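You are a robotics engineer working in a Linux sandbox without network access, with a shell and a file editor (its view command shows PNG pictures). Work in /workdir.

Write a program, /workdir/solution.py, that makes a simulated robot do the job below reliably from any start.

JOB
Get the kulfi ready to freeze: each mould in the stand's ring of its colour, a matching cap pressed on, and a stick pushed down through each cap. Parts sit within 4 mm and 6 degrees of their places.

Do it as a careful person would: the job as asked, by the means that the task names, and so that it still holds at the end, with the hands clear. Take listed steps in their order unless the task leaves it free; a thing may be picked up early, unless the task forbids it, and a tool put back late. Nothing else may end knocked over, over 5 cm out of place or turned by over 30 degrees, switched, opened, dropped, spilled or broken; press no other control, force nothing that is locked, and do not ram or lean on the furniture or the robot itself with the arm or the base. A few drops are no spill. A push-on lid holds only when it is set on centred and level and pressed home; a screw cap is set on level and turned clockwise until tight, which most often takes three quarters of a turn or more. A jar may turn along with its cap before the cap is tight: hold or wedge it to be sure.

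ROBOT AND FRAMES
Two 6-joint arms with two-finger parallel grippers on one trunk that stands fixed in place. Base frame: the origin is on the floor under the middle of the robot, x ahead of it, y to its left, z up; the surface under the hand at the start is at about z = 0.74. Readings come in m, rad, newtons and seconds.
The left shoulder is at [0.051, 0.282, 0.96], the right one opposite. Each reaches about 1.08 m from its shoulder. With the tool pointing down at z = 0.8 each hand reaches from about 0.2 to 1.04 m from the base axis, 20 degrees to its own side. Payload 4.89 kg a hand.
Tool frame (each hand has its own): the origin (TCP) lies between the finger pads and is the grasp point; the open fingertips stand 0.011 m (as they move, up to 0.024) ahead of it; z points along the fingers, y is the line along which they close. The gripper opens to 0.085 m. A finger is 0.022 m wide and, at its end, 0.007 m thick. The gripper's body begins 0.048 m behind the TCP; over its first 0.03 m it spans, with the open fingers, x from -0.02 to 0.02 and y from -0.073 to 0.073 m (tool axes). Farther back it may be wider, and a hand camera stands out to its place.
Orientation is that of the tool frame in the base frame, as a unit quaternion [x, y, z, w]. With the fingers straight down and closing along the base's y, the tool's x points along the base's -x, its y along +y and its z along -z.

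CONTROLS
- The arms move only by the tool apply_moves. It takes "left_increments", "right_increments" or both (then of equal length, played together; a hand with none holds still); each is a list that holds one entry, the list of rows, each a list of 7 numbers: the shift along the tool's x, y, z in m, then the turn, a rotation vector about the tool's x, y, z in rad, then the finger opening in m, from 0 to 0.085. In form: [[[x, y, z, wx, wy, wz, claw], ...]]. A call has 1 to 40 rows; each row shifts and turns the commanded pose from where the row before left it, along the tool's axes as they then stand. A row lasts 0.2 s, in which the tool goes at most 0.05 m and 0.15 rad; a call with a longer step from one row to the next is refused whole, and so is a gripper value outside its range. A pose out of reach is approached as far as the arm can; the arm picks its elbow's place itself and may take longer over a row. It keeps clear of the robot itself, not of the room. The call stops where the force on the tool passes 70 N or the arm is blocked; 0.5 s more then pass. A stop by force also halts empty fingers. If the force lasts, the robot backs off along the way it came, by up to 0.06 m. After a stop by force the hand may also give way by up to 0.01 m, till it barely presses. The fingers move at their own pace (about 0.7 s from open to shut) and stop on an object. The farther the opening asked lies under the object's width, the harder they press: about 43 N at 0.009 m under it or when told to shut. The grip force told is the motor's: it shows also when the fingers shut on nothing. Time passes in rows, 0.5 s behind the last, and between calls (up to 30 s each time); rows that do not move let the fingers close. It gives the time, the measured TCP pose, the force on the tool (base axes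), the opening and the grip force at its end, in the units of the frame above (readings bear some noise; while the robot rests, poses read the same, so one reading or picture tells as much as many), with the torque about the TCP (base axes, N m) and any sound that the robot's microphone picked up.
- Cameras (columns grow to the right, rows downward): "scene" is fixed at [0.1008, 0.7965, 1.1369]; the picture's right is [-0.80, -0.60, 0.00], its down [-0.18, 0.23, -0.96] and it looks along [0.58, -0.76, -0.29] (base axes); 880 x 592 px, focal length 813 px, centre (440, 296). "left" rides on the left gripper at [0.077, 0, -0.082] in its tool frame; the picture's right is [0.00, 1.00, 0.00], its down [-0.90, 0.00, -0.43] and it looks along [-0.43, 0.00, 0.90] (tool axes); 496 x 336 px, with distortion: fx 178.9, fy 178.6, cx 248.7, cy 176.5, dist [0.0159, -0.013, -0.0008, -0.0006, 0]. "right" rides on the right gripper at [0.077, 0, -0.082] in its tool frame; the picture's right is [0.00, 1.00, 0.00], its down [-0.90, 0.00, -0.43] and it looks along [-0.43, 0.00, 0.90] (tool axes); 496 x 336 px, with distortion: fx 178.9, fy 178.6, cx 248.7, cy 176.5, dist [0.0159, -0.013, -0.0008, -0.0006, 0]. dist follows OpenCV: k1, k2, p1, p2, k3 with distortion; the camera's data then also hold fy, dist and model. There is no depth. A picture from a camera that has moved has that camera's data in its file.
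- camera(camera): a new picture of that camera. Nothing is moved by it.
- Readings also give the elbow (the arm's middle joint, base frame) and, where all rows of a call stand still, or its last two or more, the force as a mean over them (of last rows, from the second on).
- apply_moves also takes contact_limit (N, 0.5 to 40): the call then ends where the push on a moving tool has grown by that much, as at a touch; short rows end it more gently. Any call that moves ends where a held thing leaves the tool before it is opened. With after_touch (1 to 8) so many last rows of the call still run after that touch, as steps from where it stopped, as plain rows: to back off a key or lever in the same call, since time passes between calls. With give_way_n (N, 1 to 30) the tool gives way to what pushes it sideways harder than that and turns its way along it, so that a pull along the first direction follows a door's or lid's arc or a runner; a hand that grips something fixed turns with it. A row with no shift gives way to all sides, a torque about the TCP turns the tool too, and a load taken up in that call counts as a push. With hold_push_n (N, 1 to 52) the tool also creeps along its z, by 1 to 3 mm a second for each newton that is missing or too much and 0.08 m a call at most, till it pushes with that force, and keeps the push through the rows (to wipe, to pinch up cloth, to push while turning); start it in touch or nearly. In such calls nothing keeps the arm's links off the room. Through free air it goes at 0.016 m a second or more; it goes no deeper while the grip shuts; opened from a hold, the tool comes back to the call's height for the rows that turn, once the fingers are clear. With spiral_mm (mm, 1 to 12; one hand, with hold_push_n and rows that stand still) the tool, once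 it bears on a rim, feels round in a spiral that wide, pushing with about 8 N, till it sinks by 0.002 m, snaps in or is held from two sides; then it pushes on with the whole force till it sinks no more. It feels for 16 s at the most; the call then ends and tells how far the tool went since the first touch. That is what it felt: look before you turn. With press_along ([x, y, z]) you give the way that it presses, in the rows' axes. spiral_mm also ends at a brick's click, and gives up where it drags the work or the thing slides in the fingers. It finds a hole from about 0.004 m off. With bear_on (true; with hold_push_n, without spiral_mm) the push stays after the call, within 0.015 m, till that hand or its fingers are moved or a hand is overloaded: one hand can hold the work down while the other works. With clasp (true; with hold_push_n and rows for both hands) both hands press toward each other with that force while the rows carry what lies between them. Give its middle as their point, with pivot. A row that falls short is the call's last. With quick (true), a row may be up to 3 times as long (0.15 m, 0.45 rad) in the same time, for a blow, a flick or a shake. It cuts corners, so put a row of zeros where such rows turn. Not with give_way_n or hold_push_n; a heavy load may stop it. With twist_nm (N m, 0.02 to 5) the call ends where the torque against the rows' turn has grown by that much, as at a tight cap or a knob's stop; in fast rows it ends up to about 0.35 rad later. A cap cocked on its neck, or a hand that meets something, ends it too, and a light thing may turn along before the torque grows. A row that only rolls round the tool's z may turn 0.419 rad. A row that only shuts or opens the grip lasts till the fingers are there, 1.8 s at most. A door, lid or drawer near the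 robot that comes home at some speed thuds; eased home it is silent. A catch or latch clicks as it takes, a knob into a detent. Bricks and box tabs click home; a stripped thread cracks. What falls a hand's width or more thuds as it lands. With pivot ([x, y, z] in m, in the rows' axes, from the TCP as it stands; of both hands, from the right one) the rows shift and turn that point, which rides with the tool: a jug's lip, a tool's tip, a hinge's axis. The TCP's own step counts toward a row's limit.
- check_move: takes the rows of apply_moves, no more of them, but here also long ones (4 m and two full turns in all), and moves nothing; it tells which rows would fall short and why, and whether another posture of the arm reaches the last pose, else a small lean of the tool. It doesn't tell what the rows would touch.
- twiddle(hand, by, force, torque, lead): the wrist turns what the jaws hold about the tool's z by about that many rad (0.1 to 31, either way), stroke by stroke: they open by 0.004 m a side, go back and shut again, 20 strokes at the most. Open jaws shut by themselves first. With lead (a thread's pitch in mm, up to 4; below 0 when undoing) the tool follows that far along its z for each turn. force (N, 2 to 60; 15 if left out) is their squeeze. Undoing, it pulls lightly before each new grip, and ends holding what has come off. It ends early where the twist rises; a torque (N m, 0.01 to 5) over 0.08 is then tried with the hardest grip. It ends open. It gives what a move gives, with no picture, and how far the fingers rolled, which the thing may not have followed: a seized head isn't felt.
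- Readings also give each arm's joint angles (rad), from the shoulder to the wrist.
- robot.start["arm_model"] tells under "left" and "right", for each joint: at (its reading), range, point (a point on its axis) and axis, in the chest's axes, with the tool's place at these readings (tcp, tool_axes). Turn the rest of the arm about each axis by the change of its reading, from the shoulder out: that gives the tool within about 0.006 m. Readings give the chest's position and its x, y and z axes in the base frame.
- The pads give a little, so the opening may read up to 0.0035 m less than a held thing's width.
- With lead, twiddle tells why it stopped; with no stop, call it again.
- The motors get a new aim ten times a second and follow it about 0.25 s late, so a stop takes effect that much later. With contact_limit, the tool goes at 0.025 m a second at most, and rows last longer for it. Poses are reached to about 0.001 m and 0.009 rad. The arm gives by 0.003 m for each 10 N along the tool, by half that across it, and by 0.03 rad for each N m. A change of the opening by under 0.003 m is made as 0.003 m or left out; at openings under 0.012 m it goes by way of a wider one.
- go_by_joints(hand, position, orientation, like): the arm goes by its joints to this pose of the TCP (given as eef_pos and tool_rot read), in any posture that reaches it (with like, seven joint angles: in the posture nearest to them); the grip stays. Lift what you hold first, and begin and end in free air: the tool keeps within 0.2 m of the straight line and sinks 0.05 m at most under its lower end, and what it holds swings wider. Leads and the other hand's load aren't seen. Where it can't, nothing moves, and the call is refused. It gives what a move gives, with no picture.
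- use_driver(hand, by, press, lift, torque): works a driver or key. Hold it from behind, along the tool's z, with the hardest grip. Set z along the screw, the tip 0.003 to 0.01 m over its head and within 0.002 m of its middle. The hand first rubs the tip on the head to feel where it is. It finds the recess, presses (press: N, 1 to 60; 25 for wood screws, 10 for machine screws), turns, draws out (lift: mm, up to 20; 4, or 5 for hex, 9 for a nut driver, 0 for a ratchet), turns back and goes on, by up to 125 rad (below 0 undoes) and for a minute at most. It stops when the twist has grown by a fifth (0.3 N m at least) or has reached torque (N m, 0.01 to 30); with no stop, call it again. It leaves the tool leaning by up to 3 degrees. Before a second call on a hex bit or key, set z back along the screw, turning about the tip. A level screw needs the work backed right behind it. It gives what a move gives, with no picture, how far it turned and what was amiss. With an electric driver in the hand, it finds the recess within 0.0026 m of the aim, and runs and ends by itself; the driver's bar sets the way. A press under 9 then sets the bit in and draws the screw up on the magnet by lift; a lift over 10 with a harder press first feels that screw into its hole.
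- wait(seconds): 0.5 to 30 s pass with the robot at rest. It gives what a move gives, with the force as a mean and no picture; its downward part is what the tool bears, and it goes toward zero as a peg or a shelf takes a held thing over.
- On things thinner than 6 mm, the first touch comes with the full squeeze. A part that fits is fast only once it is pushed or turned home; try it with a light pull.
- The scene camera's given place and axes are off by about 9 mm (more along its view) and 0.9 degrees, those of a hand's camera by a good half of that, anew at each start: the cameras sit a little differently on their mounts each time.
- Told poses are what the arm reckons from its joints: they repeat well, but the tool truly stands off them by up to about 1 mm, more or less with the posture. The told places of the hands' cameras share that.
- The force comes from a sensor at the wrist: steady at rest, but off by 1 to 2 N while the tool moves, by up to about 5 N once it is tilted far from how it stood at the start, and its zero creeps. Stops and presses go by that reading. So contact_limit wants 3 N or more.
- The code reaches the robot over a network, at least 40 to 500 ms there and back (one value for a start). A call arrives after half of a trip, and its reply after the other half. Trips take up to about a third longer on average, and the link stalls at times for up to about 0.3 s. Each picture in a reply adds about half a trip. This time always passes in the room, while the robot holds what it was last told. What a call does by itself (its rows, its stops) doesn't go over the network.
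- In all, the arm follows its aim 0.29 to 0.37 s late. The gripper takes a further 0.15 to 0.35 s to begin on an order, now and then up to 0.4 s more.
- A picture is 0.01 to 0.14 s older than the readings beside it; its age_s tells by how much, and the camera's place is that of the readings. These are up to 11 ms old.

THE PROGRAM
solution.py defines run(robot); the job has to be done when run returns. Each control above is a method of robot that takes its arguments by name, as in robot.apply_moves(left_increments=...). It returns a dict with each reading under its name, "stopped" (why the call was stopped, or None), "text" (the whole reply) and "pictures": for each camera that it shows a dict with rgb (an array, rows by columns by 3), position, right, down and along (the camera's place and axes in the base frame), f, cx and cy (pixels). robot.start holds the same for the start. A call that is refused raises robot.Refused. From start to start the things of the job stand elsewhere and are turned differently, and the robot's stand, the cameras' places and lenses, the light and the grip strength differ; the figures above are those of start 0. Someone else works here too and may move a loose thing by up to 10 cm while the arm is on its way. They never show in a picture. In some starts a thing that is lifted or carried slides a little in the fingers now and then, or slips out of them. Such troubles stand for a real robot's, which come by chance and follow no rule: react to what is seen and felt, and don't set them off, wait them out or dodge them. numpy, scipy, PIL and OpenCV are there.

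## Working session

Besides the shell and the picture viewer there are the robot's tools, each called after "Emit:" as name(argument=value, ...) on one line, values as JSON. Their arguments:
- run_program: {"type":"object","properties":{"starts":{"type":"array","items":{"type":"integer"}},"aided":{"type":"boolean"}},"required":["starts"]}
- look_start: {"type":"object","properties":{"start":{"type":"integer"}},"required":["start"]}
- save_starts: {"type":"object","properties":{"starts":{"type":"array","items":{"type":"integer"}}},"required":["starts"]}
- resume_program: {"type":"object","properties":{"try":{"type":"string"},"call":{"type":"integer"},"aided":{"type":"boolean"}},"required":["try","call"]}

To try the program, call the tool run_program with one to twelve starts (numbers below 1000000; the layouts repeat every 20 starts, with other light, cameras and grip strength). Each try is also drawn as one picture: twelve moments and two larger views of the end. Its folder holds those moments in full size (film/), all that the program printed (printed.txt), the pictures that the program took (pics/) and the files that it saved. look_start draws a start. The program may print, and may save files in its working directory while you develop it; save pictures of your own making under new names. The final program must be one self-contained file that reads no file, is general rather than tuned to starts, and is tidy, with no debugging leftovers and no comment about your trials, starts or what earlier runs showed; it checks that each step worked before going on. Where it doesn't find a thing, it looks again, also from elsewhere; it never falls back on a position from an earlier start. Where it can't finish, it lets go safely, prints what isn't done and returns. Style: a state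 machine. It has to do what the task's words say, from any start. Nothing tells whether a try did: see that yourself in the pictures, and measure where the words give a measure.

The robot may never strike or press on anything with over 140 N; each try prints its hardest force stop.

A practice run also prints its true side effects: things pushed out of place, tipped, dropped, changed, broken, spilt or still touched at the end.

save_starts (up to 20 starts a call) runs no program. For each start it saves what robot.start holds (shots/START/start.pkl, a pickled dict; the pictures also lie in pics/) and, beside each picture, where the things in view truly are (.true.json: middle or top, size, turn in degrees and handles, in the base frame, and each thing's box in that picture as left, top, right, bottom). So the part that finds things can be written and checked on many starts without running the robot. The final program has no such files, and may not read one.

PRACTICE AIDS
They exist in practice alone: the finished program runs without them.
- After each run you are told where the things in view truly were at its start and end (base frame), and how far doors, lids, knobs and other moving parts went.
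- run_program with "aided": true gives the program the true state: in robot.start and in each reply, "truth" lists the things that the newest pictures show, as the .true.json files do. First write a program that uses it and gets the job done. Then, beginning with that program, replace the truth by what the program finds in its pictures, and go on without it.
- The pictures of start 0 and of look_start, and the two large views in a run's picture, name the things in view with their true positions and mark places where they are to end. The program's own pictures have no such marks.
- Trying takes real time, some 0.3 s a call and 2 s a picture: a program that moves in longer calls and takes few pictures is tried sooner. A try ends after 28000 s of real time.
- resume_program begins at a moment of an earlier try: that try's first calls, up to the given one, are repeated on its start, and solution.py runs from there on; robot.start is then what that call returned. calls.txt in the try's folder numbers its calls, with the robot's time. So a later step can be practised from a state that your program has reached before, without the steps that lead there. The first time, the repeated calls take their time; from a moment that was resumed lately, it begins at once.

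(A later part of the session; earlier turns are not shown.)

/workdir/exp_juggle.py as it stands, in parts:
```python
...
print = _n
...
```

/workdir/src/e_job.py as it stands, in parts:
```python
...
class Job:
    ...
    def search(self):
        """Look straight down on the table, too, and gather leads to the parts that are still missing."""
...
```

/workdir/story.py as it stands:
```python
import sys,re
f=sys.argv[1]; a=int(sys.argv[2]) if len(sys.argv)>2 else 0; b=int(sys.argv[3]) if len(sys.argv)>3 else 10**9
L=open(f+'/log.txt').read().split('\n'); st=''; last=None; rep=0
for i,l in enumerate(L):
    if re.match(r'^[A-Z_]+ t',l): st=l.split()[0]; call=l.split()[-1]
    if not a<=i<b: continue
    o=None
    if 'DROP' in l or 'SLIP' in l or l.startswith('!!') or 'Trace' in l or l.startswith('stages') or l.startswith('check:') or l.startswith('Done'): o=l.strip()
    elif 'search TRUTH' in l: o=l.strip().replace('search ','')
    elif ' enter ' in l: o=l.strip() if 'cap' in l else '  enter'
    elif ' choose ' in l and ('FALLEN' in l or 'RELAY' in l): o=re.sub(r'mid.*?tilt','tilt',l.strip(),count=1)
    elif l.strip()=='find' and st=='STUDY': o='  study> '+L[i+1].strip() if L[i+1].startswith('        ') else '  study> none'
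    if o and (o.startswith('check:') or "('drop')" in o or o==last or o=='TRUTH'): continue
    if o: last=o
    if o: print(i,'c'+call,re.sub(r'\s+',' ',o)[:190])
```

```bash
cd /workdir; sed -i "s/ or l.startswith('Not') or/ or/" story.py; for s in 80 81 82 83 84 85 86 87; do echo == $s; python3 story.py runs/018_start$s | grep -v "  enter$" | sed 's/ FALLEN//; s/ back .*//; s/ shut [0-9.]*//' | cut -c1-150; done
```

```text
== 80
50 c58 DROP pink mould at [0.6216 0.3904 0.9899] None 123.3
80 c79 TRUTH pink mould [0.823, 0.422, 0.757] 78; orange cap [0.589, -0.01, 0.756] 15;
88 c96  study> 1.29 pink mould mid [0.822 0.423 0.757] axis [-0.77 0.6 0.2 ] tilt 78 err [-0.8 0.7 -0.2] ttilt 78
93 c108 choose left pink mould tilt 78 err [-0.8 0.7 -0.2] ttilt 78 ring 3 lean 0.75 depth 0.008
104 c116 DROP pink mould at [0.6271 0.4543 0.9883] None 280.6
133 c147 DROP pink mould at [0.577 0.3172 0.9882] None 347.4
164 c169 TRUTH orange cap [0.589, -0.01, 0.756] 15;
172 c188  study> 1.16 pink mould mid [0.582 0.298 0.833] axis [ 0.26 -0.94 0.2 ] tilt 79 err [0.9 -2.0 -2.1] ttilt 78
177 c202 choose left pink mould tilt 79 err [0.9 -2.0 -2.1] ttilt 78 ring 3 lean 0.4 depth 0.008
189 c209 DROP pink mould at [0.6009 0.2348 0.9904] None 508.8
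220 c229 TRUTH pink mould [0.593, 0.233, 0.757] 78; orange cap [0.589, -0.01, 0.756] 15;
228 c247  study> 0.43 pink mould mid [0.594 0.23 0.756] axis [0.96 0.15 0.21] tilt 78 err [1.3 -2.6 -0.8] ttilt 78
237 c259  study> 0.66 pink mould mid [0.593 0.23 0.757] axis [0.97 0.16 0.19] tilt 79 err [0.2 -3.1 0.1] ttilt 78
257 c282 ALL DROPS DONE
264 c286 stages [0, 0, 0, 0, 0, 0] {(0, 0): 0, (0, 3): 0}
== 81
45 c50 TRUTH green cap [0.48, -0.15, 0.755] 12; orange cap [0.643, 0.092, 0.755] 14;
62 c76 DROP stick at [0.6589 0.102 1.005 ] None 173.8
93 c97 TRUTH stick [0.634, 0.056, 0.762] 101; green cap [0.48, -0.15, 0.755] 12; orange cap [0.643, 0.092, 0.755] 14;
101 c115  study> 1.01 stick mid [0.635 0.058 0.76 ] axis [0.54 0.8 0.28] tilt 74 err [1.1 1.9 -2.3] ttilt 101
110 c127 choose left stick tilt 74 err [1.1 1.9 -2.3] ttilt 101 ring 5 lean 0.75 depth 0.02
122 c138 DROP stick at [0.6537 0.1166 1.0062] None 345.4
153 c159 TRUTH stick [0.65, 0.044, 0.751] 90; green cap [0.48, -0.151, 0.755] 12; orange cap [0.642, 0.093, 0.755] 13;
161 c177  study> 0.72 stick mid [0.65 0.046 0.746] axis [-0.42 -0.91 -0.03] tilt 92 err [0.2 1.9 -4.9] ttilt 90
174 c189  study> 0.84 stick mid [0.651 0.046 0.746] axis [0.41 0.91 0.05] tilt 87 err [0.7 2.3 -5.0] ttilt 90
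184 c202 choose left stick tilt 93 err [0.7 2.3 -5.0] ttilt 90 ring 5 lean 0.75 depth 0.02
196 c211 DROP stick at [0.6883 0.0491 1.0073] None 548.5
227 c234 TRUTH stick [0.687, 0.123, 0.763] 70; green cap [0.48, -0.151, 0.755] 12; orange cap [0.642, 0.093, 0.755] 13;
235 c252  study> 1.11 stick mid [0.688 0.121 0.764] axis [ 0.22 -0.92 0.31] tilt 72 err [0.5 -2.2 1.4] ttilt 70
244 c265 choose left stick tilt 72 err [0.5 -2.2 1.4] ttilt 70 ring 0 lean 1.15 depth 0.0625 RELAY
264 c279  study> 1.12 stick mid [0.379 0.151 0.744] axis [ 0.01 -1. 0.01] tilt 89 err [-0.5 0.4 0.9] ttilt 90
273 c291 choose left stick tilt 89 err [-0.5 0.4 0.9] ttilt 90 ring 5 lean 0.75 depth 0.02
285 c301 DROP stick at [0.6767 0.0867 1.0068] None 800.1
316 c325 TRUTH stick [0.741, 0.073, 0.743] 90; green cap [0.48, -0.151, 0.755] 12; orange cap [0.642, 0.093, 0.755] 13;
324 c344  study> 0.97 stick mid [0.743 0.075 0.744] axis [ 0.09 -1. -0.02] tilt 91 err [2.2 2.0 1.0] ttilt 90
333 c357 choose left stick tilt 89 err [2.2 2.0 1.0] ttilt 90 ring 5 lean 0.75 depth 0.02
340 c357 !! Setback('the fingers did not close on the stick')
377 c389 TRUTH stick [0.741, 0.073, 0.743] 90; green cap [0.48, -0.151, 0.755] 12; orange cap [0.642, 0.093, 0.755] 13;
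385 c411  study> 1.03 stick mid [0.743 0.069 0.743] axis [-0.13 0.99 0.02] tilt 89 err [2.2 -4.4 0.4] ttilt 90
394 c423 choose left stick tilt 89 err [2.2 -4.4 0.4] ttilt 90 ring 5 lean 0.75 depth 0.02
401 c423 !! Setback('the fingers did not close on the stick')
438 c455 TRUTH stick [0.743, 0.073, 0.743] 90; green cap [0.48, -0.151, 0.755] 12; orange cap [0.642, 0.093, 0.755] 13;
446 c475  study> 1.05 stick mid [0.744 0.07 0.745] axis [ 0.13 -0.99 -0.02] tilt 91 err [0.7 -3.2 1.6] ttilt 90
455 c487 choose right stick tilt 91 err [0.7 -3.2 1.6] ttilt 90 ring 0 lean 0.75 depth 0.02
465 c499 ALL DROPS DONE
472 c505 stages [0, 0, 0, 0, 0, 0] {(2, 4): 0, (2, 5): 2, (2, 0): 1}
== 82
62 c77 DROP stick at [0.7283 0.0325 1.003 ] None 160.3
95 c116 !! Setback('the stick does not stand where it was seen')
140 c162  study> 0.79 stick mid [0.73 0.033 0.81 ] axis [-0.06 -0.01 1. ] tilt 3
154 c175 !! Setback('the stick does not stand where it was seen')
200 c223  study> 0.57 stick mid [0.746 0.004 0.806] axis [ 0.02 -0.05 1. ] tilt 3 err [2.7 -2.5 -3.5] ttilt 0
213 c235  study> 0.45 stick mid [0.823 0.206 0.742] axis [ 0.01 -1. 0. ] tilt 90
226 c248  study> 0.36 stick mid [0.796 0.209 0.808] axis [-0.41 0. 0.91] tilt 24
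239 c260  study> 0.33 stick mid [0.555 0.247 0.749] axis [-0.2 -0.97 0.09] tilt 85
252 c272  study> 0.46 stick mid [ 0.972 -0.234 0.798] axis [-0.61 -0.08 0.79] tilt 38
259 c286 enter pink cap mid [ 0.583 -0.06 0.753] axis [-0.01 -0.03 1. ] tilt 2 err [-0.7 -1.1 -1.5] ttilt 0
265 c286 choose right stick tilt 38 ring 3 lean 0 depth 0.015
272 c286 !! Setback('the fingers did not close on the stick')
309 c312 TRUTH stick [0.703, -0.046, 0.751] 90;
317 c329  study> 0.37 stick mid [0.799 0.186 0.803] axis [-0.28 0.6 0.75] tilt 41
330 c341  study> 0.44 stick mid [0.615 0.26 0.868] axis [-0.03 1. -0.09] tilt 95
343 c354  study> 0.21 stick mid [ 0.264 -0.088 0.75 ] axis [-0.04 0.99 -0.13] tilt 97
356 c369  study> 0.50 stick mid [0.697 0.155 0.79 ] axis [-0.52 -0.63 0.58] tilt 55
369 c382  study> 0.58 stick mid [ 0.696 -0.061 0.742] axis [-0.37 -0.93 -0.01] tilt 90 err [-6.6 -15.1 -8.9] ttilt 90
381 c394 choose right stick tilt 90 err [-6.6 -15.1 -8.9] ttilt 90 ring 0 lean 0.75 depth 0.02
390 c394 SLIP from [ 0.6771 -0.1101 0.8562] at [ 0.6767 -0.1101 1.0063] to [ 0.6771 -0.1101 1.0063] thud 912.6
392 c394 !! Setback('the part slipped out of the right hand')
429 c427 TRUTH stick [0.64, 0.034, 0.751] 90;
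437 c445  study> 0.59 stick mid [0.631 0.026 0.747] axis [-0.85 -0.53 0.01] tilt 90 err [-9.4 -7.9 -3.6] ttilt 90
450 c457  study> 0.60 stick mid [0.633 0.026 0.746] axis [0.85 0.53 0.01] tilt 90 err [-6.9 -8.0 -5.2] ttilt 90
463 c469  study> 0.58 stick mid [ 0.753 -0.037 0.811] axis [-0.05 0.15 0.99] tilt 9 err [7.8 -7.7 0.6] ttilt 0
476 c481  study> 0.35 stick mid [0.796 0.205 0.812] axis [-0.34 -0.24 0.91] tilt 25
489 c494  study> 0.42 stick mid [0.823 0.195 0.742] axis [ 0.01 -1. 0. ] tilt 90
502 c506 choose left stick tilt 90 err [-6.9 -8.0 -5.2] ttilt 90 ring 5 lean 0.75 depth 0.02
514 c516 DROP stick at [0.7028 0.1074 1.0056] thud 1183
545 c539 TRUTH stick [0.664, 0.093, 0.743] 90;
553 c559  study> 1.08 stick mid [0.665 0.093 0.743] axis [ 0.93 0.36 -0.03] tilt 92 err [1.4 -0.4 0.2] ttilt 90
562 c571 choose left stick tilt 88 err [1.4 -0.4 0.2] ttilt 90 ring 5 lean 0.75 depth 0.02
569 c571 !! Setback('the fingers did not close on the stick')
606 c601 TRUTH stick [0.664, 0.093, 0.743] 90;
614 c619  study> 1.07 stick mid [0.665 0.092 0.744] axis [ 0.93 0.36 -0.03] tilt 92 err [1.5 -0.6 0.9] ttilt 90
623 c631 choose left stick tilt 88 err [1.5 -0.6 0.9] ttilt 90 ring 5 lean 0.75 depth 0.02
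630 c631 !! Setback('the fingers did not close on the stick')
667 c663 TRUTH stick [0.664, 0.093, 0.743] 90;
675 c683  study> 1.07 stick mid [0.665 0.092 0.744] axis [-0.93 -0.36 0.03] tilt 89 err [1.0 -0.7 1.3] ttilt 90
684 c695 choose left stick tilt 89 err [1.0 -0.7 1.3] ttilt 90 ring 0 lean -1.15 depth 0.02 RELAY
691 c695 !! Setback('the fingers did not close on the stick')
728 c725 TRUTH stick [0.666, 0.086, 0.743] 90;
736 c744  study> 0.98 stick mid [0.673 0.089 0.745] axis [ 0.94 0.34 -0.05] tilt 93 err [7.4 2.8 1.6] ttilt 90
745 c757 choose left stick tilt 87 err [7.4 2.8 1.6] ttilt 90 ring 0 lean 1.15 depth 0.02 RELAY
752 c757 !! Setback('the fingers did not close on the stick')
789 c786 TRUTH stick [0.666, 0.086, 0.743] 90;
797 c805  study> 0.97 stick mid [0.673 0.089 0.743] axis [-0.94 -0.33 -0.02] tilt 91 err [6.6 2.6 0.4] ttilt 90
806 c817 choose left stick tilt 89 err [6.6 2.6 0.4] ttilt 90 ring 0 lean 1.15 depth 0.02 RELAY
826 c831  study> 1.06 stick mid [ 0.424 -0.041 0.746] axis [-0.01 1. -0.05] tilt 93 err [-0.4 0.8 3.5] ttilt 90
835 c844 choose left stick tilt 87 err [-0.4 0.8 3.5] ttilt 90 ring 5 lean 0.75 depth 0.02
844 c844 SLIP from [ 0.4243 -0.0939 0.8487] at [ 0.4236 -0.091 0.9281] to [ 0.4243 -0.0939 1.0055] thud 1978
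846 c844 !! Setback('the part slipped out of the left hand')
883 c875 TRUTH stick [0.423, -0.04, 0.743] 90;
891 c894  study> 1.08 stick mid [ 0.422 -0.04 0.745] axis [-0.01 1. -0.03] tilt 92 err [-0.6 -0.1 2.4] ttilt 90
899 c906 choose left stick tilt 88 err [-0.6 -0.1 2.4] ttilt 90 ring 5 lean 0.75 depth 0.02
911 c915 DROP stick at [0.7084 0.0813 1.0052] None 2129
942 c937 TRUTH stick [0.752, 0.137, 0.743] 90;
950 c956  study> 0.90 stick mid [0.751 0.136 0.744] axis [-0.27 -0.96 -0.02] tilt 91 err [-0.6 -1.0 1.0] ttilt 90
958 c968 choose left stick tilt 91 err [-0.6 -1.0 1.0] ttilt 90 ring 0 lean 1.15 depth 0.0625 RELAY
978 c981  study> 1.08 stick mid [ 0.422 -0.05 0.745] axis [-0.01 -1. 0.02] tilt 89 err [-0.8 -2.5 2.4] ttilt 90
987 c993 choose left stick tilt 89 err [-0.8 -2.5 2.4] ttilt 90 ring 5 lean 0.75 depth 0.02
999 c1003 DROP stick at [0.7068 0.0942 1.0069] None 2351
1030 c1026 TRUTH stick [0.661, 0.113, 0.743] 90;
1038 c1045  study> 1.03 stick mid [0.662 0.112 0.742] axis [ 0.94 -0.33 -0. ] tilt 90 err [1.3 -0.9 -0.9] ttilt 90
1047 c1058 choose left stick tilt 90 err [1.3 -0.9 -0.9] ttilt 90 ring 0 lean 1.15 depth 0.02 RELAY
1058 c1067 SLIP from [0.7064 0.0835 0.9958] at [ 0.4231 -0.0911 0.996 ] to [ 0.4236 -0.092 0.9958] thud 2498
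1060 c1067 !! Setback('the part slipped out of the left hand')
1105 c1094 TRUTH stick [0.421, -0.046, 0.743] 90;
1113 c1113  study> 1.09 stick mid [ 0.421 -0.045 0.744] axis [-0.01 -1. 0. ] tilt 90 err [-0.3 0.6 1.4] ttilt 90
1122 c1125 choose left stick tilt 90 err [-0.3 0.6 1.4] ttilt 90 ring 5 lean 0.75 depth 0.02
1132 c1134 ALL DROPS DONE
1139 c1139 stages [0, 0, 0, 0, 0, 0] {(2, 3): 2, (2, 2): 1, (2, 0): 10, (2, 5): 3}
== 83
45 c52 TRUTH green cap [0.491, -0.204, 0.755] 13;
62 c81 DROP stick at [0.5936 0.0704 1.004 ] None 180
93 c103 TRUTH stick [0.528, 0.054, 0.743] 90; green cap [0.491, -0.204, 0.755] 13;
101 c122  study> 1.09 stick mid [0.53 0.053 0.745] axis [-0.98 -0.21 0. ] tilt 90 err [1.5 -1.1 2.2] ttilt 90
110 c134 choose right stick tilt 90 err [1.5 -1.1 2.2] ttilt 90 ring 0 lean 0.75 depth 0.02
117 c134 !! Setback('the fingers did not close on the stick')
154 c165 TRUTH stick [0.529, 0.05, 0.743] 90; green cap [0.491, -0.204, 0.755] 13;
162 c183  study> 1.05 stick mid [0.53 0.051 0.744] axis [ 0.97 0.24 -0.01] tilt 91 err [0.6 0.7 1.3] ttilt 90
171 c196 choose left stick tilt 89 err [0.6 0.7 1.3] ttilt 90 ring 5 lean 0.75 depth 0.02
178 c196 !! Setback('the fingers did not close on the stick')
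215 c226 TRUTH stick [0.529, 0.05, 0.743] 90; green cap [0.491, -0.204, 0.755] 13;
223 c243  study> 1.05 stick mid [0.53 0.051 0.744] axis [ 0.97 0.24 -0.01] tilt 90 err [0.6 0.8 1.3] ttilt 90
232 c255 choose right stick tilt 90 err [0.6 0.8 1.3] ttilt 90 ring 0 lean -1.15 depth 0.02 RELAY
239 c255 !! Setback('the fingers did not close on the stick')
276 c287 TRUTH stick [0.529, 0.05, 0.743] 90; green cap [0.491, -0.204, 0.755] 13;
284 c305  study> 1.02 stick mid [0.529 0.051 0.744] axis [ 0.97 0.24 -0.01] tilt 91 err [0.3 0.6 1.0] ttilt 90
293 c317 choose left stick tilt 89 err [0.3 0.6 1.0] ttilt 90 ring 0 lean 1.15 depth 0.02 RELAY
300 c317 !! Setback('the fingers did not close on the stick')
337 c345 TRUTH stick [0.529, 0.05, 0.743] 90; green cap [0.491, -0.204, 0.755] 13;
345 c363  study> 1.05 stick mid [0.53 0.051 0.745] axis [-0.97 -0.24 0. ] tilt 90 err [1.3 0.9 1.9] ttilt 90
354 c375 choose left stick tilt 90 err [1.3 0.9 1.9] ttilt 90 ring 0 lean 0.75 depth 0.04 RELAY
365 c385 SLIP from [0.38 0.018 0.9865] at [0.3802 0.0183 0.8341] to [0.38 0.018 0.7576] thud 991.8
367 c385 !! Setback('the part slipped out of the left hand')
393 c402 DROP stick at [0.6896 0.01 1.005 ] None 1033
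424 c425 TRUTH stick [0.379, 0.056, 0.743] 90; stick [0.751, -0.035, 0.748] 95; green cap [0.491, -0.204, 0.755] 13;
432 c444  study> 1.03 stick mid [ 0.752 -0.036 0.749] axis [-0.64 0.76 0.11] tilt 84 err [0.6 -1.2 1.4] ttilt 95
446 c457  study> 1.10 stick mid [0.378 0.057 0.744] axis [0. 1. 0.] tilt 90 err [-0.6 0.9 0.7] ttilt 90
454 c469 choose left stick tilt 90 err [-0.6 0.9 0.7] ttilt 90 ring 5 lean 0.75 depth 0.02
466 c478 DROP stick at [ 0.6867 -0.0107 1.0072] None 1225
497 c502 TRUTH stick [0.735, 0.028, 0.743] 90; stick [0.754, -0.034, 0.748] 94; green cap [0.491, -0.204, 0.755] 13;
505 c522  study> 1.06 stick mid [0.734 0.027 0.746] axis [-0.59 0.81 0.03] tilt 89 err [-1.1 -1.1 3.1] ttilt 90
519 c534  study> 0.98 stick mid [ 0.752 -0.033 0.749] axis [-0.62 0.78 0.1 ] tilt 84 err [-1.6 0.7 0.9] ttilt 94
528 c547 choose right stick tilt 96 err [-1.6 0.7 0.9] ttilt 94 ring 1 lean 0.75 depth 0.02
534 c547 !! Setback('the fingers did not come down round the stick as expected')
571 c582 TRUTH stick [0.735, 0.028, 0.743] 90; stick [0.754, -0.034, 0.748] 94; green cap [0.491, -0.204, 0.755] 13;
579 c603  study> 1.06 stick mid [0.735 0.027 0.742] axis [ 0.6 -0.8 0. ] tilt 90 err [-0.0 -1.2 -0.7] ttilt 90
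592 c616  study> 1.07 stick mid [0.733 0.027 0.745] axis [-0.58 0.82 -0.01] tilt 90 err [-1.6 -1.3 2.2] ttilt 90
606 c628  study> 0.94 stick mid [ 0.752 -0.035 0.752] axis [-0.62 0.78 0.06] tilt 86 err [-1.6 -0.9 3.8] ttilt 94
614 c643 choose right stick tilt 94 err [-1.6 -0.9 3.8] ttilt 94 ring 1 lean 0.75 depth 0.02
626 c653 DROP stick at [0.6194 0.073 1.0063] None 1660
657 c678 TRUTH stick [0.735, 0.028, 0.743] 90; stick [0.68, 0.16, 0.743] 90; green cap [0.491, -0.204, 0.755] 13;
665 c697  study> 1.04 stick mid [0.68 0.161 0.744] axis [-0.62 -0.79 0.01] tilt 89 err [0.2 0.8 1.2] ttilt 90
679 c711  study> 1.06 stick mid [0.735 0.028 0.743] axis [-0.59 0.8 -0. ] tilt 90 err [0.1 -0.4 -0.4] ttilt 90
693 c724  study> 0.90 stick mid [0.732 0.027 0.748] axis [-0.61 0.79 0.04] tilt 87 err [-3.3 -1.4 5.0] ttilt 90
707 c736  study> 1.06 stick mid [0.679 0.16 0.747] axis [-0.62 -0.79 -0. ] tilt 90 err [-1.3 -0.3 4.1] ttilt 90
720 c748  study> 1.04 stick mid [0.733 0.027 0.746] axis [ 0.6 -0.8 -0.03] tilt 92 err [-1.5 -0.7 3.4] ttilt 90
729 c760 choose right stick tilt 90 err [0.1 -0.4 -0.4] ttilt 90 ring 1 lean 0.75 depth 0.02
732 c760 !! Setback('the hand met something on its way to the stick')
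769 c793 TRUTH stick [0.735, 0.028, 0.743] 90; stick [0.68, 0.16, 0.743] 90; green cap [0.491, -0.204, 0.755] 13;
777 c812  study> 1.05 stick mid [0.68 0.161 0.744] axis [ 0.62 0.79 -0.01] tilt 90 err [0.1 0.5 1.2] ttilt 90
791 c824  study> 1.06 stick mid [0.735 0.027 0.743] axis [-0.6 0.8 0. ] tilt 90 err [0.0 -1.2 -0.5] ttilt 90
800 c836 choose right stick tilt 90 err [0.0 -1.2 -0.5] ttilt 90 ring 1 lean 0.75 depth 0.02
803 c836 !! Setback('the hand met something on its way to the stick')
840 c869 TRUTH stick [0.735, 0.028, 0.743] 90; stick [0.68, 0.16, 0.743] 90; green cap [0.491, -0.204, 0.755] 13;
848 c888  study> 1.04 stick mid [0.68 0.16 0.744] axis [-0.62 -0.78 -0.01] tilt 90 err [-0.0 0.3 1.2] ttilt 90
862 c900  study> 1.06 stick mid [0.679 0.16 0.747] axis [0.61 0.79 0. ] tilt 90 err [-1.0 0.1 3.6] ttilt 90
876 c912  study> 0.32 stick mid [0.648 0.544 0.801] axis [0.14 0.48 0.86] tilt 30
889 c925  study> 0.33 stick mid [ 0.949 -0.291 0.769] axis [-0.03 0.98 0.22] tilt 78
902 c939  study> 1.06 stick mid [0.735 0.026 0.746] axis [-0.58 0.82 -0. ] tilt 90 err [0.2 -2.2 3.1] ttilt 90
913 c952 choose right stick tilt 90 err [0.2 -2.2 3.1] ttilt 90 ring 0 lean 1.15 depth 0.02 RELAY
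933 c966  study> 1.07 stick mid [0.38 0.046 0.745] axis [ 0.01 1. -0. ] tilt 90 err [1.0 -1.1 1.9] ttilt 90
942 c979 choose right stick tilt 90 err [1.0 -1.1 1.9] ttilt 90 ring 1 lean 0.75 depth 0.02
952 c988 ALL DROPS DONE
959 c992 stages [1, 0, 0, 0, 0, 0] {(2, 2): 0, (2, 0): 8, (2, 5): 1, (2, 4): 0, (2, 1): 3}
== 84
45 c53 TRUTH green cap [0.482, -0.211, 0.755] 11;
62 c80 DROP stick at [0.6661 0.005 1.0037] None 185.2
93 c100 TRUTH stick [0.68, 0.01, 0.809] 15; green cap [0.482, -0.212, 0.755] 11;
101 c117  study> 0.52 stick mid [0.691 0.003 0.81 ] axis [0.06 0.27 0.96] tilt 16 err [11.5 -6.9 1.4] ttilt 15
114 c129  study> 0.68 stick mid [ 0.686 -0.181 0.815] axis [0.01 0.01 1. ] tilt 1 err [-0.2 4.3 5.1] ttilt 0
127 c142  study> 0.36 stick mid [0.212 0.479 0.783] axis [ 0.65 -0.38 0.65] tilt 49
140 c157  study> 0.28 stick mid [0.218 0.491 0.749] axis [ 0.02 1. -0.02] tilt 91
153 c169  study> 0.79 stick mid [0.684 0.012 0.816] axis [0.24 0.12 0.96] tilt 16 err [4.0 2.5 6.6] ttilt 15
165 c182 choose left stick tilt 16 err [4.0 2.5 6.6] ttilt 15 ring 0 lean 0 depth 0.015
177 c189 DROP stick at [0.6403 0.0991 1.003 ] None 476.1
208 c212 TRUTH stick [0.704, 0.122, 0.743] 90; green cap [0.482, -0.212, 0.755] 11;
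216 c230  study> 1.07 stick mid [0.704 0.123 0.743] axis [-0.95 -0.32 -0.01] tilt 90 err [0.1 0.8 -0.0] ttilt 90
225 c243 choose left stick tilt 90 err [0.1 0.8 -0.0] ttilt 90 ring 0 lean 1.15 depth 0.0625 RELAY
245 c257  study> 1.08 stick mid [0.381 0.051 0.746] axis [ 0.01 1. -0.02] tilt 91 err [-0.3 1.7 2.9] ttilt 90
254 c269 choose left stick tilt 89 err [-0.3 1.7 2.9] ttilt 90 ring 4 lean 0.75 depth 0.02
266 c279 DROP stick at [0.6767 0.0173 1.0058] None 734
297 c302 TRUTH stick [0.741, 0.076, 0.743] 90; green cap [0.482, -0.212, 0.755] 11;
305 c320  study> 1.02 stick mid [0.741 0.077 0.744] axis [0.59 0.81 0.02] tilt 89 err [-0.0 0.8 0.6] ttilt 90
314 c333 choose left stick tilt 89 err [-0.0 0.8 0.6] ttilt 90 ring 0 lean 1.15 depth 0.0625 RELAY
334 c346  study> 1.09 stick mid [0.38 0.051 0.745] axis [ 0.01 1. -0.02] tilt 91 err [-0.7 2.1 2.5] ttilt 90
343 c358 choose left stick tilt 89 err [-0.7 2.1 2.5] ttilt 90 ring 4 lean 0.75 depth 0.02
355 c368 DROP stick at [0.6765 0.0464 1.0066] None 978
386 c393 TRUTH stick [0.74, 0.017, 0.743] 90; green cap [0.482, -0.212, 0.755] 11;
394 c411  study> 1.10 stick mid [0.735 0.024 0.742] axis [ 0.59 -0.81 -0.01] tilt 90 err [-4.6 7.4 -0.9] ttilt 90
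403 c424 choose right stick tilt 90 err [-4.6 7.4 -0.9] ttilt 90 ring 0 lean 0.75 depth 0.02
407 c424 !! Setback('the hand met something on its way to the stick')
444 c458 TRUTH stick [0.74, 0.017, 0.743] 90; green cap [0.482, -0.212, 0.755] 11;
452 c479  study> 1.09 stick mid [0.737 0.021 0.741] axis [-0.58 0.81 0. ] tilt 90 err [-2.7 4.3 -1.7] ttilt 90
461 c491 choose right stick tilt 90 err [-2.7 4.3 -1.7] ttilt 90 ring 0 lean 0.75 depth 0.02
467 c491 !! Setback('the fingers did not come down round the stick as expected')
504 c526 TRUTH stick [0.74, 0.017, 0.743] 90; green cap [0.482, -0.212, 0.755] 11;
512 c548  study> 1.10 stick mid [0.737 0.021 0.741] axis [-0.59 0.81 0. ] tilt 90 err [-2.8 4.3 -1.9] ttilt 90
521 c560 choose right stick tilt 90 err [-2.8 4.3 -1.9] ttilt 90 ring 0 lean -1.15 depth 0.02 RELAY
541 c576  study> 1.07 stick mid [0.38 0.047 0.747] axis [ 0. -1. 0.06] tilt 86 err [-0.8 0.9 4.0] ttilt 90
550 c589 choose right stick tilt 94 err [-0.8 0.9 4.0] ttilt 90 ring 1 lean 0.75 depth 0.02
560 c598 ALL DROPS DONE
567 c602 stages [0, 0, 0, 0, 0, 0] {(2, 3): 0, (2, 0): 5, (2, 4): 0, (2, 1): 0}
== 85
45 c50 TRUTH green cap [0.837, -0.173, 0.755] 13; orange cap [0.718, -0.007, 0.755] 13; pink cap [0.792, 0.0, 0.754] 11;
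62 c79 DROP stick at [ 0.8032 -0.1667 1.0052] None 207.1
93 c101 TRUTH stick [0.867, -0.146, 0.748] 95; green cap [0.838, -0.173, 0.755] 13; orange cap [0.718, -0.007, 0.755] 13; pink cap [0.792, 0.0, 0.754]
101 c118  study> 1.14 stick mid [ 0.87 -0.146 0.749] axis [-0.97 0.23 0.08] tilt 86 err [3.1 -0.4 1.1] ttilt 95
110 c130 choose right stick tilt 86 err [3.1 -0.4 1.1] ttilt 95 ring 0 lean 1.15 depth 0.09 RELAY
130 c143  study> 1.19 stick mid [0.479 0.055 0.745] axis [-0. 1. 0.] tilt 90 err [0.5 1.2 1.8] ttilt 90
138 c155 choose right stick tilt 90 err [0.5 1.2 1.8] ttilt 90 ring 1 lean 0.75 depth 0.02
150 c164 DROP stick at [ 0.7637 -0.0864 1.0062] None 486.8
181 c185 TRUTH stick [0.84, -0.105, 0.767] 66; green cap [0.838, -0.173, 0.755] 13; orange cap [0.718, -0.007, 0.755] 13; pink cap [0.792, 0.0, 0.754]
189 c204  study> 1.11 stick mid [ 0.845 -0.107 0.767] axis [-0.88 0.26 0.4 ] tilt 67 err [5.4 -2.4 0.1] ttilt 66
198 c217 choose right stick tilt 67 err [5.4 -2.4 0.1] ttilt 66 ring 0 lean -1.15 depth 0.04 RELAY
218 c231  study> 1.19 stick mid [0.48 0.047 0.745] axis [ 0. -1. -0.01] tilt 91 err [0.7 1.2 2.2] ttilt 90
227 c243 choose right stick tilt 89 err [0.7 1.2 2.2] ttilt 90 ring 1 lean 0.75 depth 0.02
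239 c253 DROP stick at [0.7154 0.0526 1.0069] None 763.2
270 c274 TRUTH stick [0.658, 0.027, 0.75] 92; green cap [0.838, -0.173, 0.755] 13; orange cap [0.719, -0.008, 0.755] 13; pink cap [0.792, 0.0, 0.754] 
278 c294  study> 1.15 stick mid [0.659 0.028 0.751] axis [-0.37 -0.92 0.07] tilt 86 err [1.2 1.4 0.9] ttilt 92
287 c306 choose right stick tilt 86 err [1.2 1.4 0.9] ttilt 92 ring 1 lean 0.75 depth 0.02
299 c316 DROP stick at [ 0.7883 -0.1554 1.0059] None 945.8
330 c337 TRUTH stick [0.892, -0.233, 0.743] 90; green cap [0.84, -0.178, 0.755] 13; orange cap [0.718, -0.009, 0.754] 10;
338 c355  study> 1.01 stick mid [ 0.893 -0.235 0.746] axis [ 0.37 -0.93 -0.01] tilt 91 err [0.8 -2.5 3.0] ttilt 90
345 c367 choose right stick tilt 89 err [0.8 -2.5 3.0] ttilt 90 ring 0 lean -1.15 depth 0.0625 RELAY
365 c381  study> 1.19 stick mid [0.479 0.047 0.745] axis [-0.02 -1. -0.01] tilt 90 err [0.5 0.7 2.0] ttilt 90
373 c393 choose right stick tilt 90 err [0.5 0.7 2.0] ttilt 90 ring 1 lean 0.75 depth 0.02
383 c402 ALL DROPS DONE
390 c406 stages [0, 0, 0, 0, 0, 0] {(2, 3): 0, (2, 0): 3, (2, 1): 0}
== 86
49 c60 DROP pink mould at [0.6052 0.3549 0.9894] None 115.8
79 c83 TRUTH orange cap [0.608, -0.016, 0.757] 18;
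87 c101  study> 1.01 pink mould mid [0.605 0.356 0.867] axis [-0.01 0.02 1. ] tilt 1 err [0.7 -0.4 -0.4] ttilt 0
92 c113 choose left pink mould tilt 1 err [0.7 -0.4 -0.4] ttilt 0 ring 0 lean 0 depth 0.008
103 c120 DROP pink mould at [0.6504 0.4537 0.9911] None 255.3
133 c151 DROP pink mould at [0.5732 0.2512 0.9882] None 317.5
163 c171 TRUTH pink mould [0.575, 0.251, 0.789] 14; orange cap [0.608, -0.016, 0.757] 18;
171 c188  study> 0.80 pink mould mid [0.562 0.216 0.81 ] axis [0.38 0.84 0.39] tilt 67
176 c201 choose left pink mould tilt 67 ring 3 lean 0.75 depth 0.008
188 c209 DROP pink mould at [0.6277 0.4125 0.9886] None 471.7
218 c230 TRUTH pink mould [0.71, 0.37, 0.759] 82; orange cap [0.608, -0.016, 0.757] 18;
226 c248  study> 0.77 pink mould mid [0.712 0.37 0.758] axis [ 0.89 -0.43 0.15] tilt 81 err [2.4 0.1 -1.2] ttilt 82
231 c260 choose left pink mould tilt 81 err [2.4 0.1 -1.2] ttilt 82 ring 0 lean -1.57 depth 0.008 RELAY
251 c272  study> 1.30 pink mould mid [0.376 0.05 0.757] axis [-0.03 0.97 0.23] tilt 77 err [0.3 0.3 -0.0] ttilt 78
256 c285 choose right pink mould tilt 77 err [0.3 0.3 -0.0] ttilt 78 ring 3 lean 0.4 depth 0.008
266 c294 ALL DROPS DONE
273 c300 stages [0, 0, 0, 0, 0, 0] {(0, 0): 1, (0, 3): 0}
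== 87
62 c78 DROP stick at [0.6278 0.0955 1.0044] None 179.2
93 c100 TRUTH stick [0.656, 0.058, 0.751] 90;
101 c118  study> 0.63 stick mid [0.652 0.066 0.755] axis [-0.05 -0.99 0.16] tilt 81 err [-3.7 7.9 4.3] ttilt 90
114 c130  study> 0.53 stick mid [ 0.682 -0.122 0.815] axis [-0.03 0. 1. ] tilt 2 err [1.9 1.7 5.0] ttilt 0
127 c142  study> 0.72 stick mid [0.653 0.066 0.757] axis [-0.01 -1. 0.07] tilt 86 err [-2.9 8.1 6.0] ttilt 90
138 c156 choose right stick tilt 86 err [-2.9 8.1 6.0] ttilt 90 ring 0 lean -1.57 depth 0.09 RELAY
158 c171  study> 1.15 stick mid [ 0.38 -0.059 0.744] axis [0.01 1. 0.01] tilt 90 err [0.3 -1.8 1.5] ttilt 90
167 c183 choose right stick tilt 90 err [0.3 -1.8 1.5] ttilt 90 ring 0 lean 0.75 depth 0.02
179 c193 DROP stick at [0.6514 0.0505 1.0063] thud 505.4
210 c215 TRUTH stick [0.632, -0.009, 0.751] 90;
218 c233  study> 0.81 stick mid [ 0.633 -0.005 0.744] axis [-0.29 -0.96 0.01] tilt 89 err [1.3 4.1 -7.5] ttilt 90
226 c246 choose right stick tilt 89 err [1.3 4.1 -7.5] ttilt 90 ring 0 lean 0.75 depth 0.02
232 c246 !! Setback('the fingers did not come down round the stick as expected')
269 c278 TRUTH stick [0.632, -0.009, 0.751] 90;
277 c299  study> 0.30 stick mid [0.654 0.588 0.799] axis [0.03 0.53 0.85] tilt 32
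290 c312  study> 0.74 stick mid [ 0.682 -0.018 0.81 ] axis [0. 0.01 1. ] tilt 1 err [4.0 -1.8 0.3] ttilt 0
296 c312 enter pink cap mid [ 0.515 -0.036 0.753] axis [-0. -0.03 1. ] tilt 2 err [0.4 -0.4 -1.6] ttilt 0
304 c325  study> 0.34 stick mid [ 0.208 -0.149 0.744] axis [-0.05 -1. -0.03] tilt 92
317 c342  study> 0.40 stick mid [0.506 0.517 0.779] axis [-0.11 -0.87 0.47] tilt 62
330 c357  study> 0.76 stick mid [ 0.636 -0.005 0.743] axis [-0.29 -0.96 -0. ] tilt 90 err [4.2 3.7 -7.9] ttilt 90
341 c370 choose left stick tilt 90 err [4.2 3.7 -7.9] ttilt 90 ring 5 lean 0.75 depth 0.02
353 c379 DROP stick at [0.6626 0.0152 1.0074] thud 968.3
384 c403 TRUTH stick [0.749, -0.048, 0.743] 90;
392 c425  study> 0.79 stick mid [ 0.751 -0.05 0.744] axis [0.05 1. 0.03] tilt 89 err [2.3 -1.7 1.3] ttilt 90
401 c438 choose left stick tilt 89 err [2.3 -1.7 1.3] ttilt 90 ring 5 lean 0.75 depth 0.02
404 c438 !! Setback('the hand met something on its way to the stick')
441 c466 TRUTH stick [0.749, -0.048, 0.743] 90;
449 c487  study> 0.32 stick mid [0.663 0.559 0.806] axis [ 0.26 -0.27 0.93] tilt 22
462 c499  study> 0.36 stick mid [ 0.208 -0.154 0.744] axis [-0.01 -1. 0.03] tilt 88
475 c514  study> 0.41 stick mid [0.651 0.008 0.794] axis [-0.76 -0.13 0.64] tilt 50
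488 c529  study> 0.81 stick mid [ 0.748 -0.048 0.743] axis [ 0.05 -1. -0. ] tilt 90 err [-1.4 -0.1 0.1] ttilt 90
500 c542 choose right stick tilt 90 err [-1.4 -0.1 0.1] ttilt 90 ring 0 lean 0.75 depth 0.02
512 c555 DROP stick at [0.6021 0.124 1.0073] None 1400
543 c578 TRUTH stick [0.622, 0.07, 0.751] 90;
551 c600  study> 1.02 stick mid [0.622 0.073 0.753] axis [-0.11 0.99 -0.04] tilt 92 err [-0.3 3.2 1.7] ttilt 90
559 c612 choose left stick tilt 92 err [-0.3 3.2 1.7] ttilt 90 ring 0 lean -1.57 depth 0.02 RELAY
579 c629  study> 1.12 stick mid [ 0.379 -0.054 0.743] axis [-0.01 1. -0. ] tilt 90 err [0.2 -0.5 -0.5] ttilt 90
588 c641 choose left stick tilt 90 err [0.2 -0.5 -0.5] ttilt 90 ring 5 lean 0.75 depth 0.02
598 c650 ALL DROPS DONE
605 c654 stages [0, 0, 0, 0, 0, 0] {(2, 4): 0, (2, 0): 3, (2, 5): 1}
```

```bash
cd /workdir; cat > g3.py <<'E'
import sys,re,numpy as np
for d in sys.argv[1:]:
    L=open('runs/'+d+'/log.txt').read().split('\n'); print('==',d)
    for i,l in enumerate(L):
        if ' choose ' in l and 'stick' in l and 'FALLEN' in l:
            g=re.search(r'choose (\w+) stick mid \[(.*?)\].*tilt (\d+) F.*lean (\S+) depth (\S+)',l); out=[]
            for m in L[i+2:i+14]:
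                if re.match(r'^[A-Z_]+ t',m): break
                f=re.search(r'feel (\w+) \[(.*?)\] left \[(.*?)\] F \[(.*?)\]',m)
                if f and f[1]=='True': out.append('touch z%.4f left %s F %s'%(float(f[2].split()[2]),f[3],' '.join('%.0f'%float(x) for x in f[4].split())))
                elif 'grip' in m: out.append('w'+m.split()[2])
                elif '!!' in m: out.append(m[12:40])
                elif f: out.append('.')
            print(i,g[1][0],'z',g[2].split()[2],'t',g[3],'lean',g[4],g[5],'|',' '.join(out))
E
python3 g3.py 018_start81 018_start82 018_start83 018_start84 018_start87
```

```text
== 018_start81
110 l z 0.76 t 74 lean 0.75 0.02 | . . touch z0.7896 left -2.2 -2.8 5.6 F 1 -1 0 w0.0061 . .
184 l z 0.746 t 93 lean 0.75 0.02 | . . touch z0.7716 left -0.9 -3.1 18.3 F -1 3 1 w0.0061 . .
244 l z 0.764 t 72 lean 1.15 0.0625 | . . . w0.0061 . .
273 l z 0.744 t 89 lean 0.75 0.02 | . . touch z0.7645 left 0.7 0.4 9.9 F -1 4 1 w0.0061 . .
333 l z 0.744 t 89 lean 0.75 0.02 | . . touch z0.7777 left -0.5 2.3 22.6 F 2 -2 -0 w0 the fingers did not close on
394 l z 0.743 t 89 lean 0.75 0.02 | . . touch z0.7670 left -0.8 1.8 12.5 F 2 -2 -0 w0 the fingers did not close on
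455 r z 0.745 t 91 lean 0.75 0.02 | . . touch z0.7650 left 2.4 -1.1 11.4 F 1 -0 2 w0.0061 . .
== 018_start82
265 r z 0.798 t 38 lean 0 0.015 | . . . w0 the fingers did not close on
381 r z 0.742 t 90 lean 0.75 0.02 | . . touch z0.7720 left -0.0 -1.6 20.2 F 4 0 3 w0.0055 . . the part slipped out of the 
502 l z 0.746 t 90 lean 0.75 0.02 | . . touch z0.7718 left -0.1 -0.3 16.2 F 2 0 2 w0.0059 . .
562 l z 0.743 t 88 lean 0.75 0.02 | . . touch z0.7711 left 1.8 0.5 16.2 F 1 -0 0 w0 the fingers did not close on
623 l z 0.744 t 88 lean 0.75 0.02 | . . touch z0.7711 left -0.6 0.6 15.2 F 2 0 1 w0 the fingers did not close on
684 l z 0.744 t 89 lean -1.15 0.02 | . . touch z0.7671 left 2.6 1.8 9.5 F 2 1 2 w0 the fingers did not close on
745 l z 0.745 t 87 lean 1.15 0.02 | . . touch z0.7740 left 1.8 -0.4 15.2 F 1 0 2 w0 the fingers did not close on
806 l z 0.743 t 89 lean 1.15 0.02 | . . touch z0.7658 left 3.7 2.5 9.4 F -1 1 1 w0.0059 . .
835 l z 0.746 t 87 lean 0.75 0.02 | . . touch z0.7644 left 0.1 1.7 5.0 F 1 1 1 w0.0059 . . the part slipped out of the 
899 l z 0.745 t 88 lean 0.75 0.02 | . . touch z0.7642 left 0.4 0.7 7.0 F 2 1 1 w0.0059 . .
958 l z 0.744 t 91 lean 1.15 0.0625 | . . touch z0.7659 left -1.0 -1.2 9.7 F 1 1 1 w0.0059 . .
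987 l z 0.745 t 89 lean 0.75 0.02 | . . touch z0.7642 left -0.6 -1.7 7.7 F 2 1 1 w0.0059 . .
1047 l z 0.742 t 90 lean 1.15 0.02 | . . touch z0.7657 left -0.6 -0.0 11.5 F 0 1 1 w0.0059 . .
1122 l z 0.744 t 90 lean 0.75 0.02 | . . touch z0.7640 left 0.9 -3.2 9.2 F 2 1 0 w0.0059 . .
== 018_start83
110 r z 0.745 t 90 lean 0.75 0.02 | . . touch z0.7662 left 0.3 0.7 10.7 F 0 1 3 w0 the fingers did not close on
171 l z 0.744 t 89 lean 0.75 0.02 | . . touch z0.7721 left 0.8 0.2 17.1 F -1 -0 1 w0 the fingers did not close on
232 r z 0.744 t 90 lean -1.15 0.02 | . . touch z0.7743 left -0.4 -1.9 17.5 F 0 0 2 w0 the fingers did not close on
293 l z 0.744 t 89 lean 1.15 0.02 | . . touch z0.7739 left -0.5 -0.1 17.2 F -0 -0 1 w0 the fingers did not close on
354 l z 0.745 t 90 lean 0.75 0.04 | . . touch z0.7654 left 1.3 0.3 10.2 F 0 0 1 w0.0056 . .
454 l z 0.744 t 90 lean 0.75 0.02 | . . touch z0.7642 left -0.4 -2.2 10.3 F 2 -2 0 w0.0059 . .
528 r z 0.749 t 96 lean 0.75 0.02 | . . touch z0.7777 left 1.5 -5.9 23.8 F -3 -0 -0 the fingers did not come dow
614 r z 0.752 t 94 lean 0.75 0.02 | . . touch z0.7643 left -1.7 -0.8 5.6 F -3 -1 2 w0.0059 . .
729 r z 0.743 t 90 lean 0.75 0.02 | touch z0.8302 left 0.1 -1.4 27.4 F -3 -1 0 the hand met something on it
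800 r z 0.743 t 90 lean 0.75 0.02 | touch z0.8287 left 1.1 -1.5 26.2 F -3 -0 0 the hand met something on it
913 r z 0.746 t 90 lean 1.15 0.02 | . . touch z0.7670 left -0.1 -2.0 8.6 F -2 -1 2 w0.0059 . .
942 r z 0.745 t 90 lean 0.75 0.02 | . . touch z0.7647 left 0.1 -0.4 9.7 F -1 2 6 w0.0059 . .
== 018_start84
165 l z 0.816 t 16 lean 0 0.015 | . . . w0.0059 . .
225 l z 0.743 t 90 lean 1.15 0.0625 | . . touch z0.7660 left 2.2 0.7 10.8 F -0 0 1 w0.0059 . .
254 l z 0.746 t 89 lean 0.75 0.02 | . . touch z0.7642 left 0.9 -1.6 7.1 F 0 0 0 w0.0059 . .
314 l z 0.744 t 89 lean 1.15 0.0625 | . . touch z0.7659 left 0.8 2.2 10.1 F 1 1 1 w0.0059 . .
343 l z 0.745 t 89 lean 0.75 0.02 | . . touch z0.7644 left 0.1 -2.9 7.5 F -0 -0 1 w0.0059 . .
403 r z 0.742 t 90 lean 0.75 0.02 | . touch z0.7983 left 13.3 -16.8 20.4 F -2 -1 -6 the hand met something on it
461 r z 0.741 t 90 lean 0.75 0.02 | . . touch z0.7776 left 3.2 -2.6 26.1 F -2 -1 -6 the fingers did not come dow
521 r z 0.741 t 90 lean -1.15 0.02 | . . touch z0.7661 left 1.8 1.9 12.8 F -0 0 -2 w0.0059 . .
550 r z 0.747 t 94 lean 0.75 0.02 | . . touch z0.7634 left 1.4 2.0 9.6 F 2 -2 1 w0.0059 . .
== 018_start87
138 r z 0.757 t 86 lean -1.57 0.09 | . . . w0.0058 . .
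167 r z 0.744 t 90 lean 0.75 0.02 | . . touch z0.7647 left -0.8 0.0 9.6 F -2 -0 -0 w0.0061 . .
226 r z 0.744 t 89 lean 0.75 0.02 | . . touch z0.7780 left -1.8 0.3 23.8 F -0 -1 5 the fingers did not come dow
341 l z 0.743 t 90 lean 0.75 0.02 | . . touch z0.7725 left 1.0 -2.8 19.2 F 0 -1 -0 w0.0061 . .
401 l z 0.744 t 89 lean 0.75 0.02 | touch z0.8102 left 0.2 -1.5 3.8 F 1 2 1 the hand met something on it
500 r z 0.743 t 90 lean 0.75 0.02 | . . touch z0.7647 left -0.1 -1.4 11.5 F -1 -1 3 w0.0061 . .
559 l z 0.753 t 92 lean -1.57 0.02 | . . touch z0.7649 left 0.6 0.3 3.6 F 0 1 1 w0.0058 . .
588 l z 0.743 t 90 lean 0.75 0.02 | . . touch z0.7645 left -0.3 -1.8 11.7 F 0 -1 1 w0.0061 . .
```

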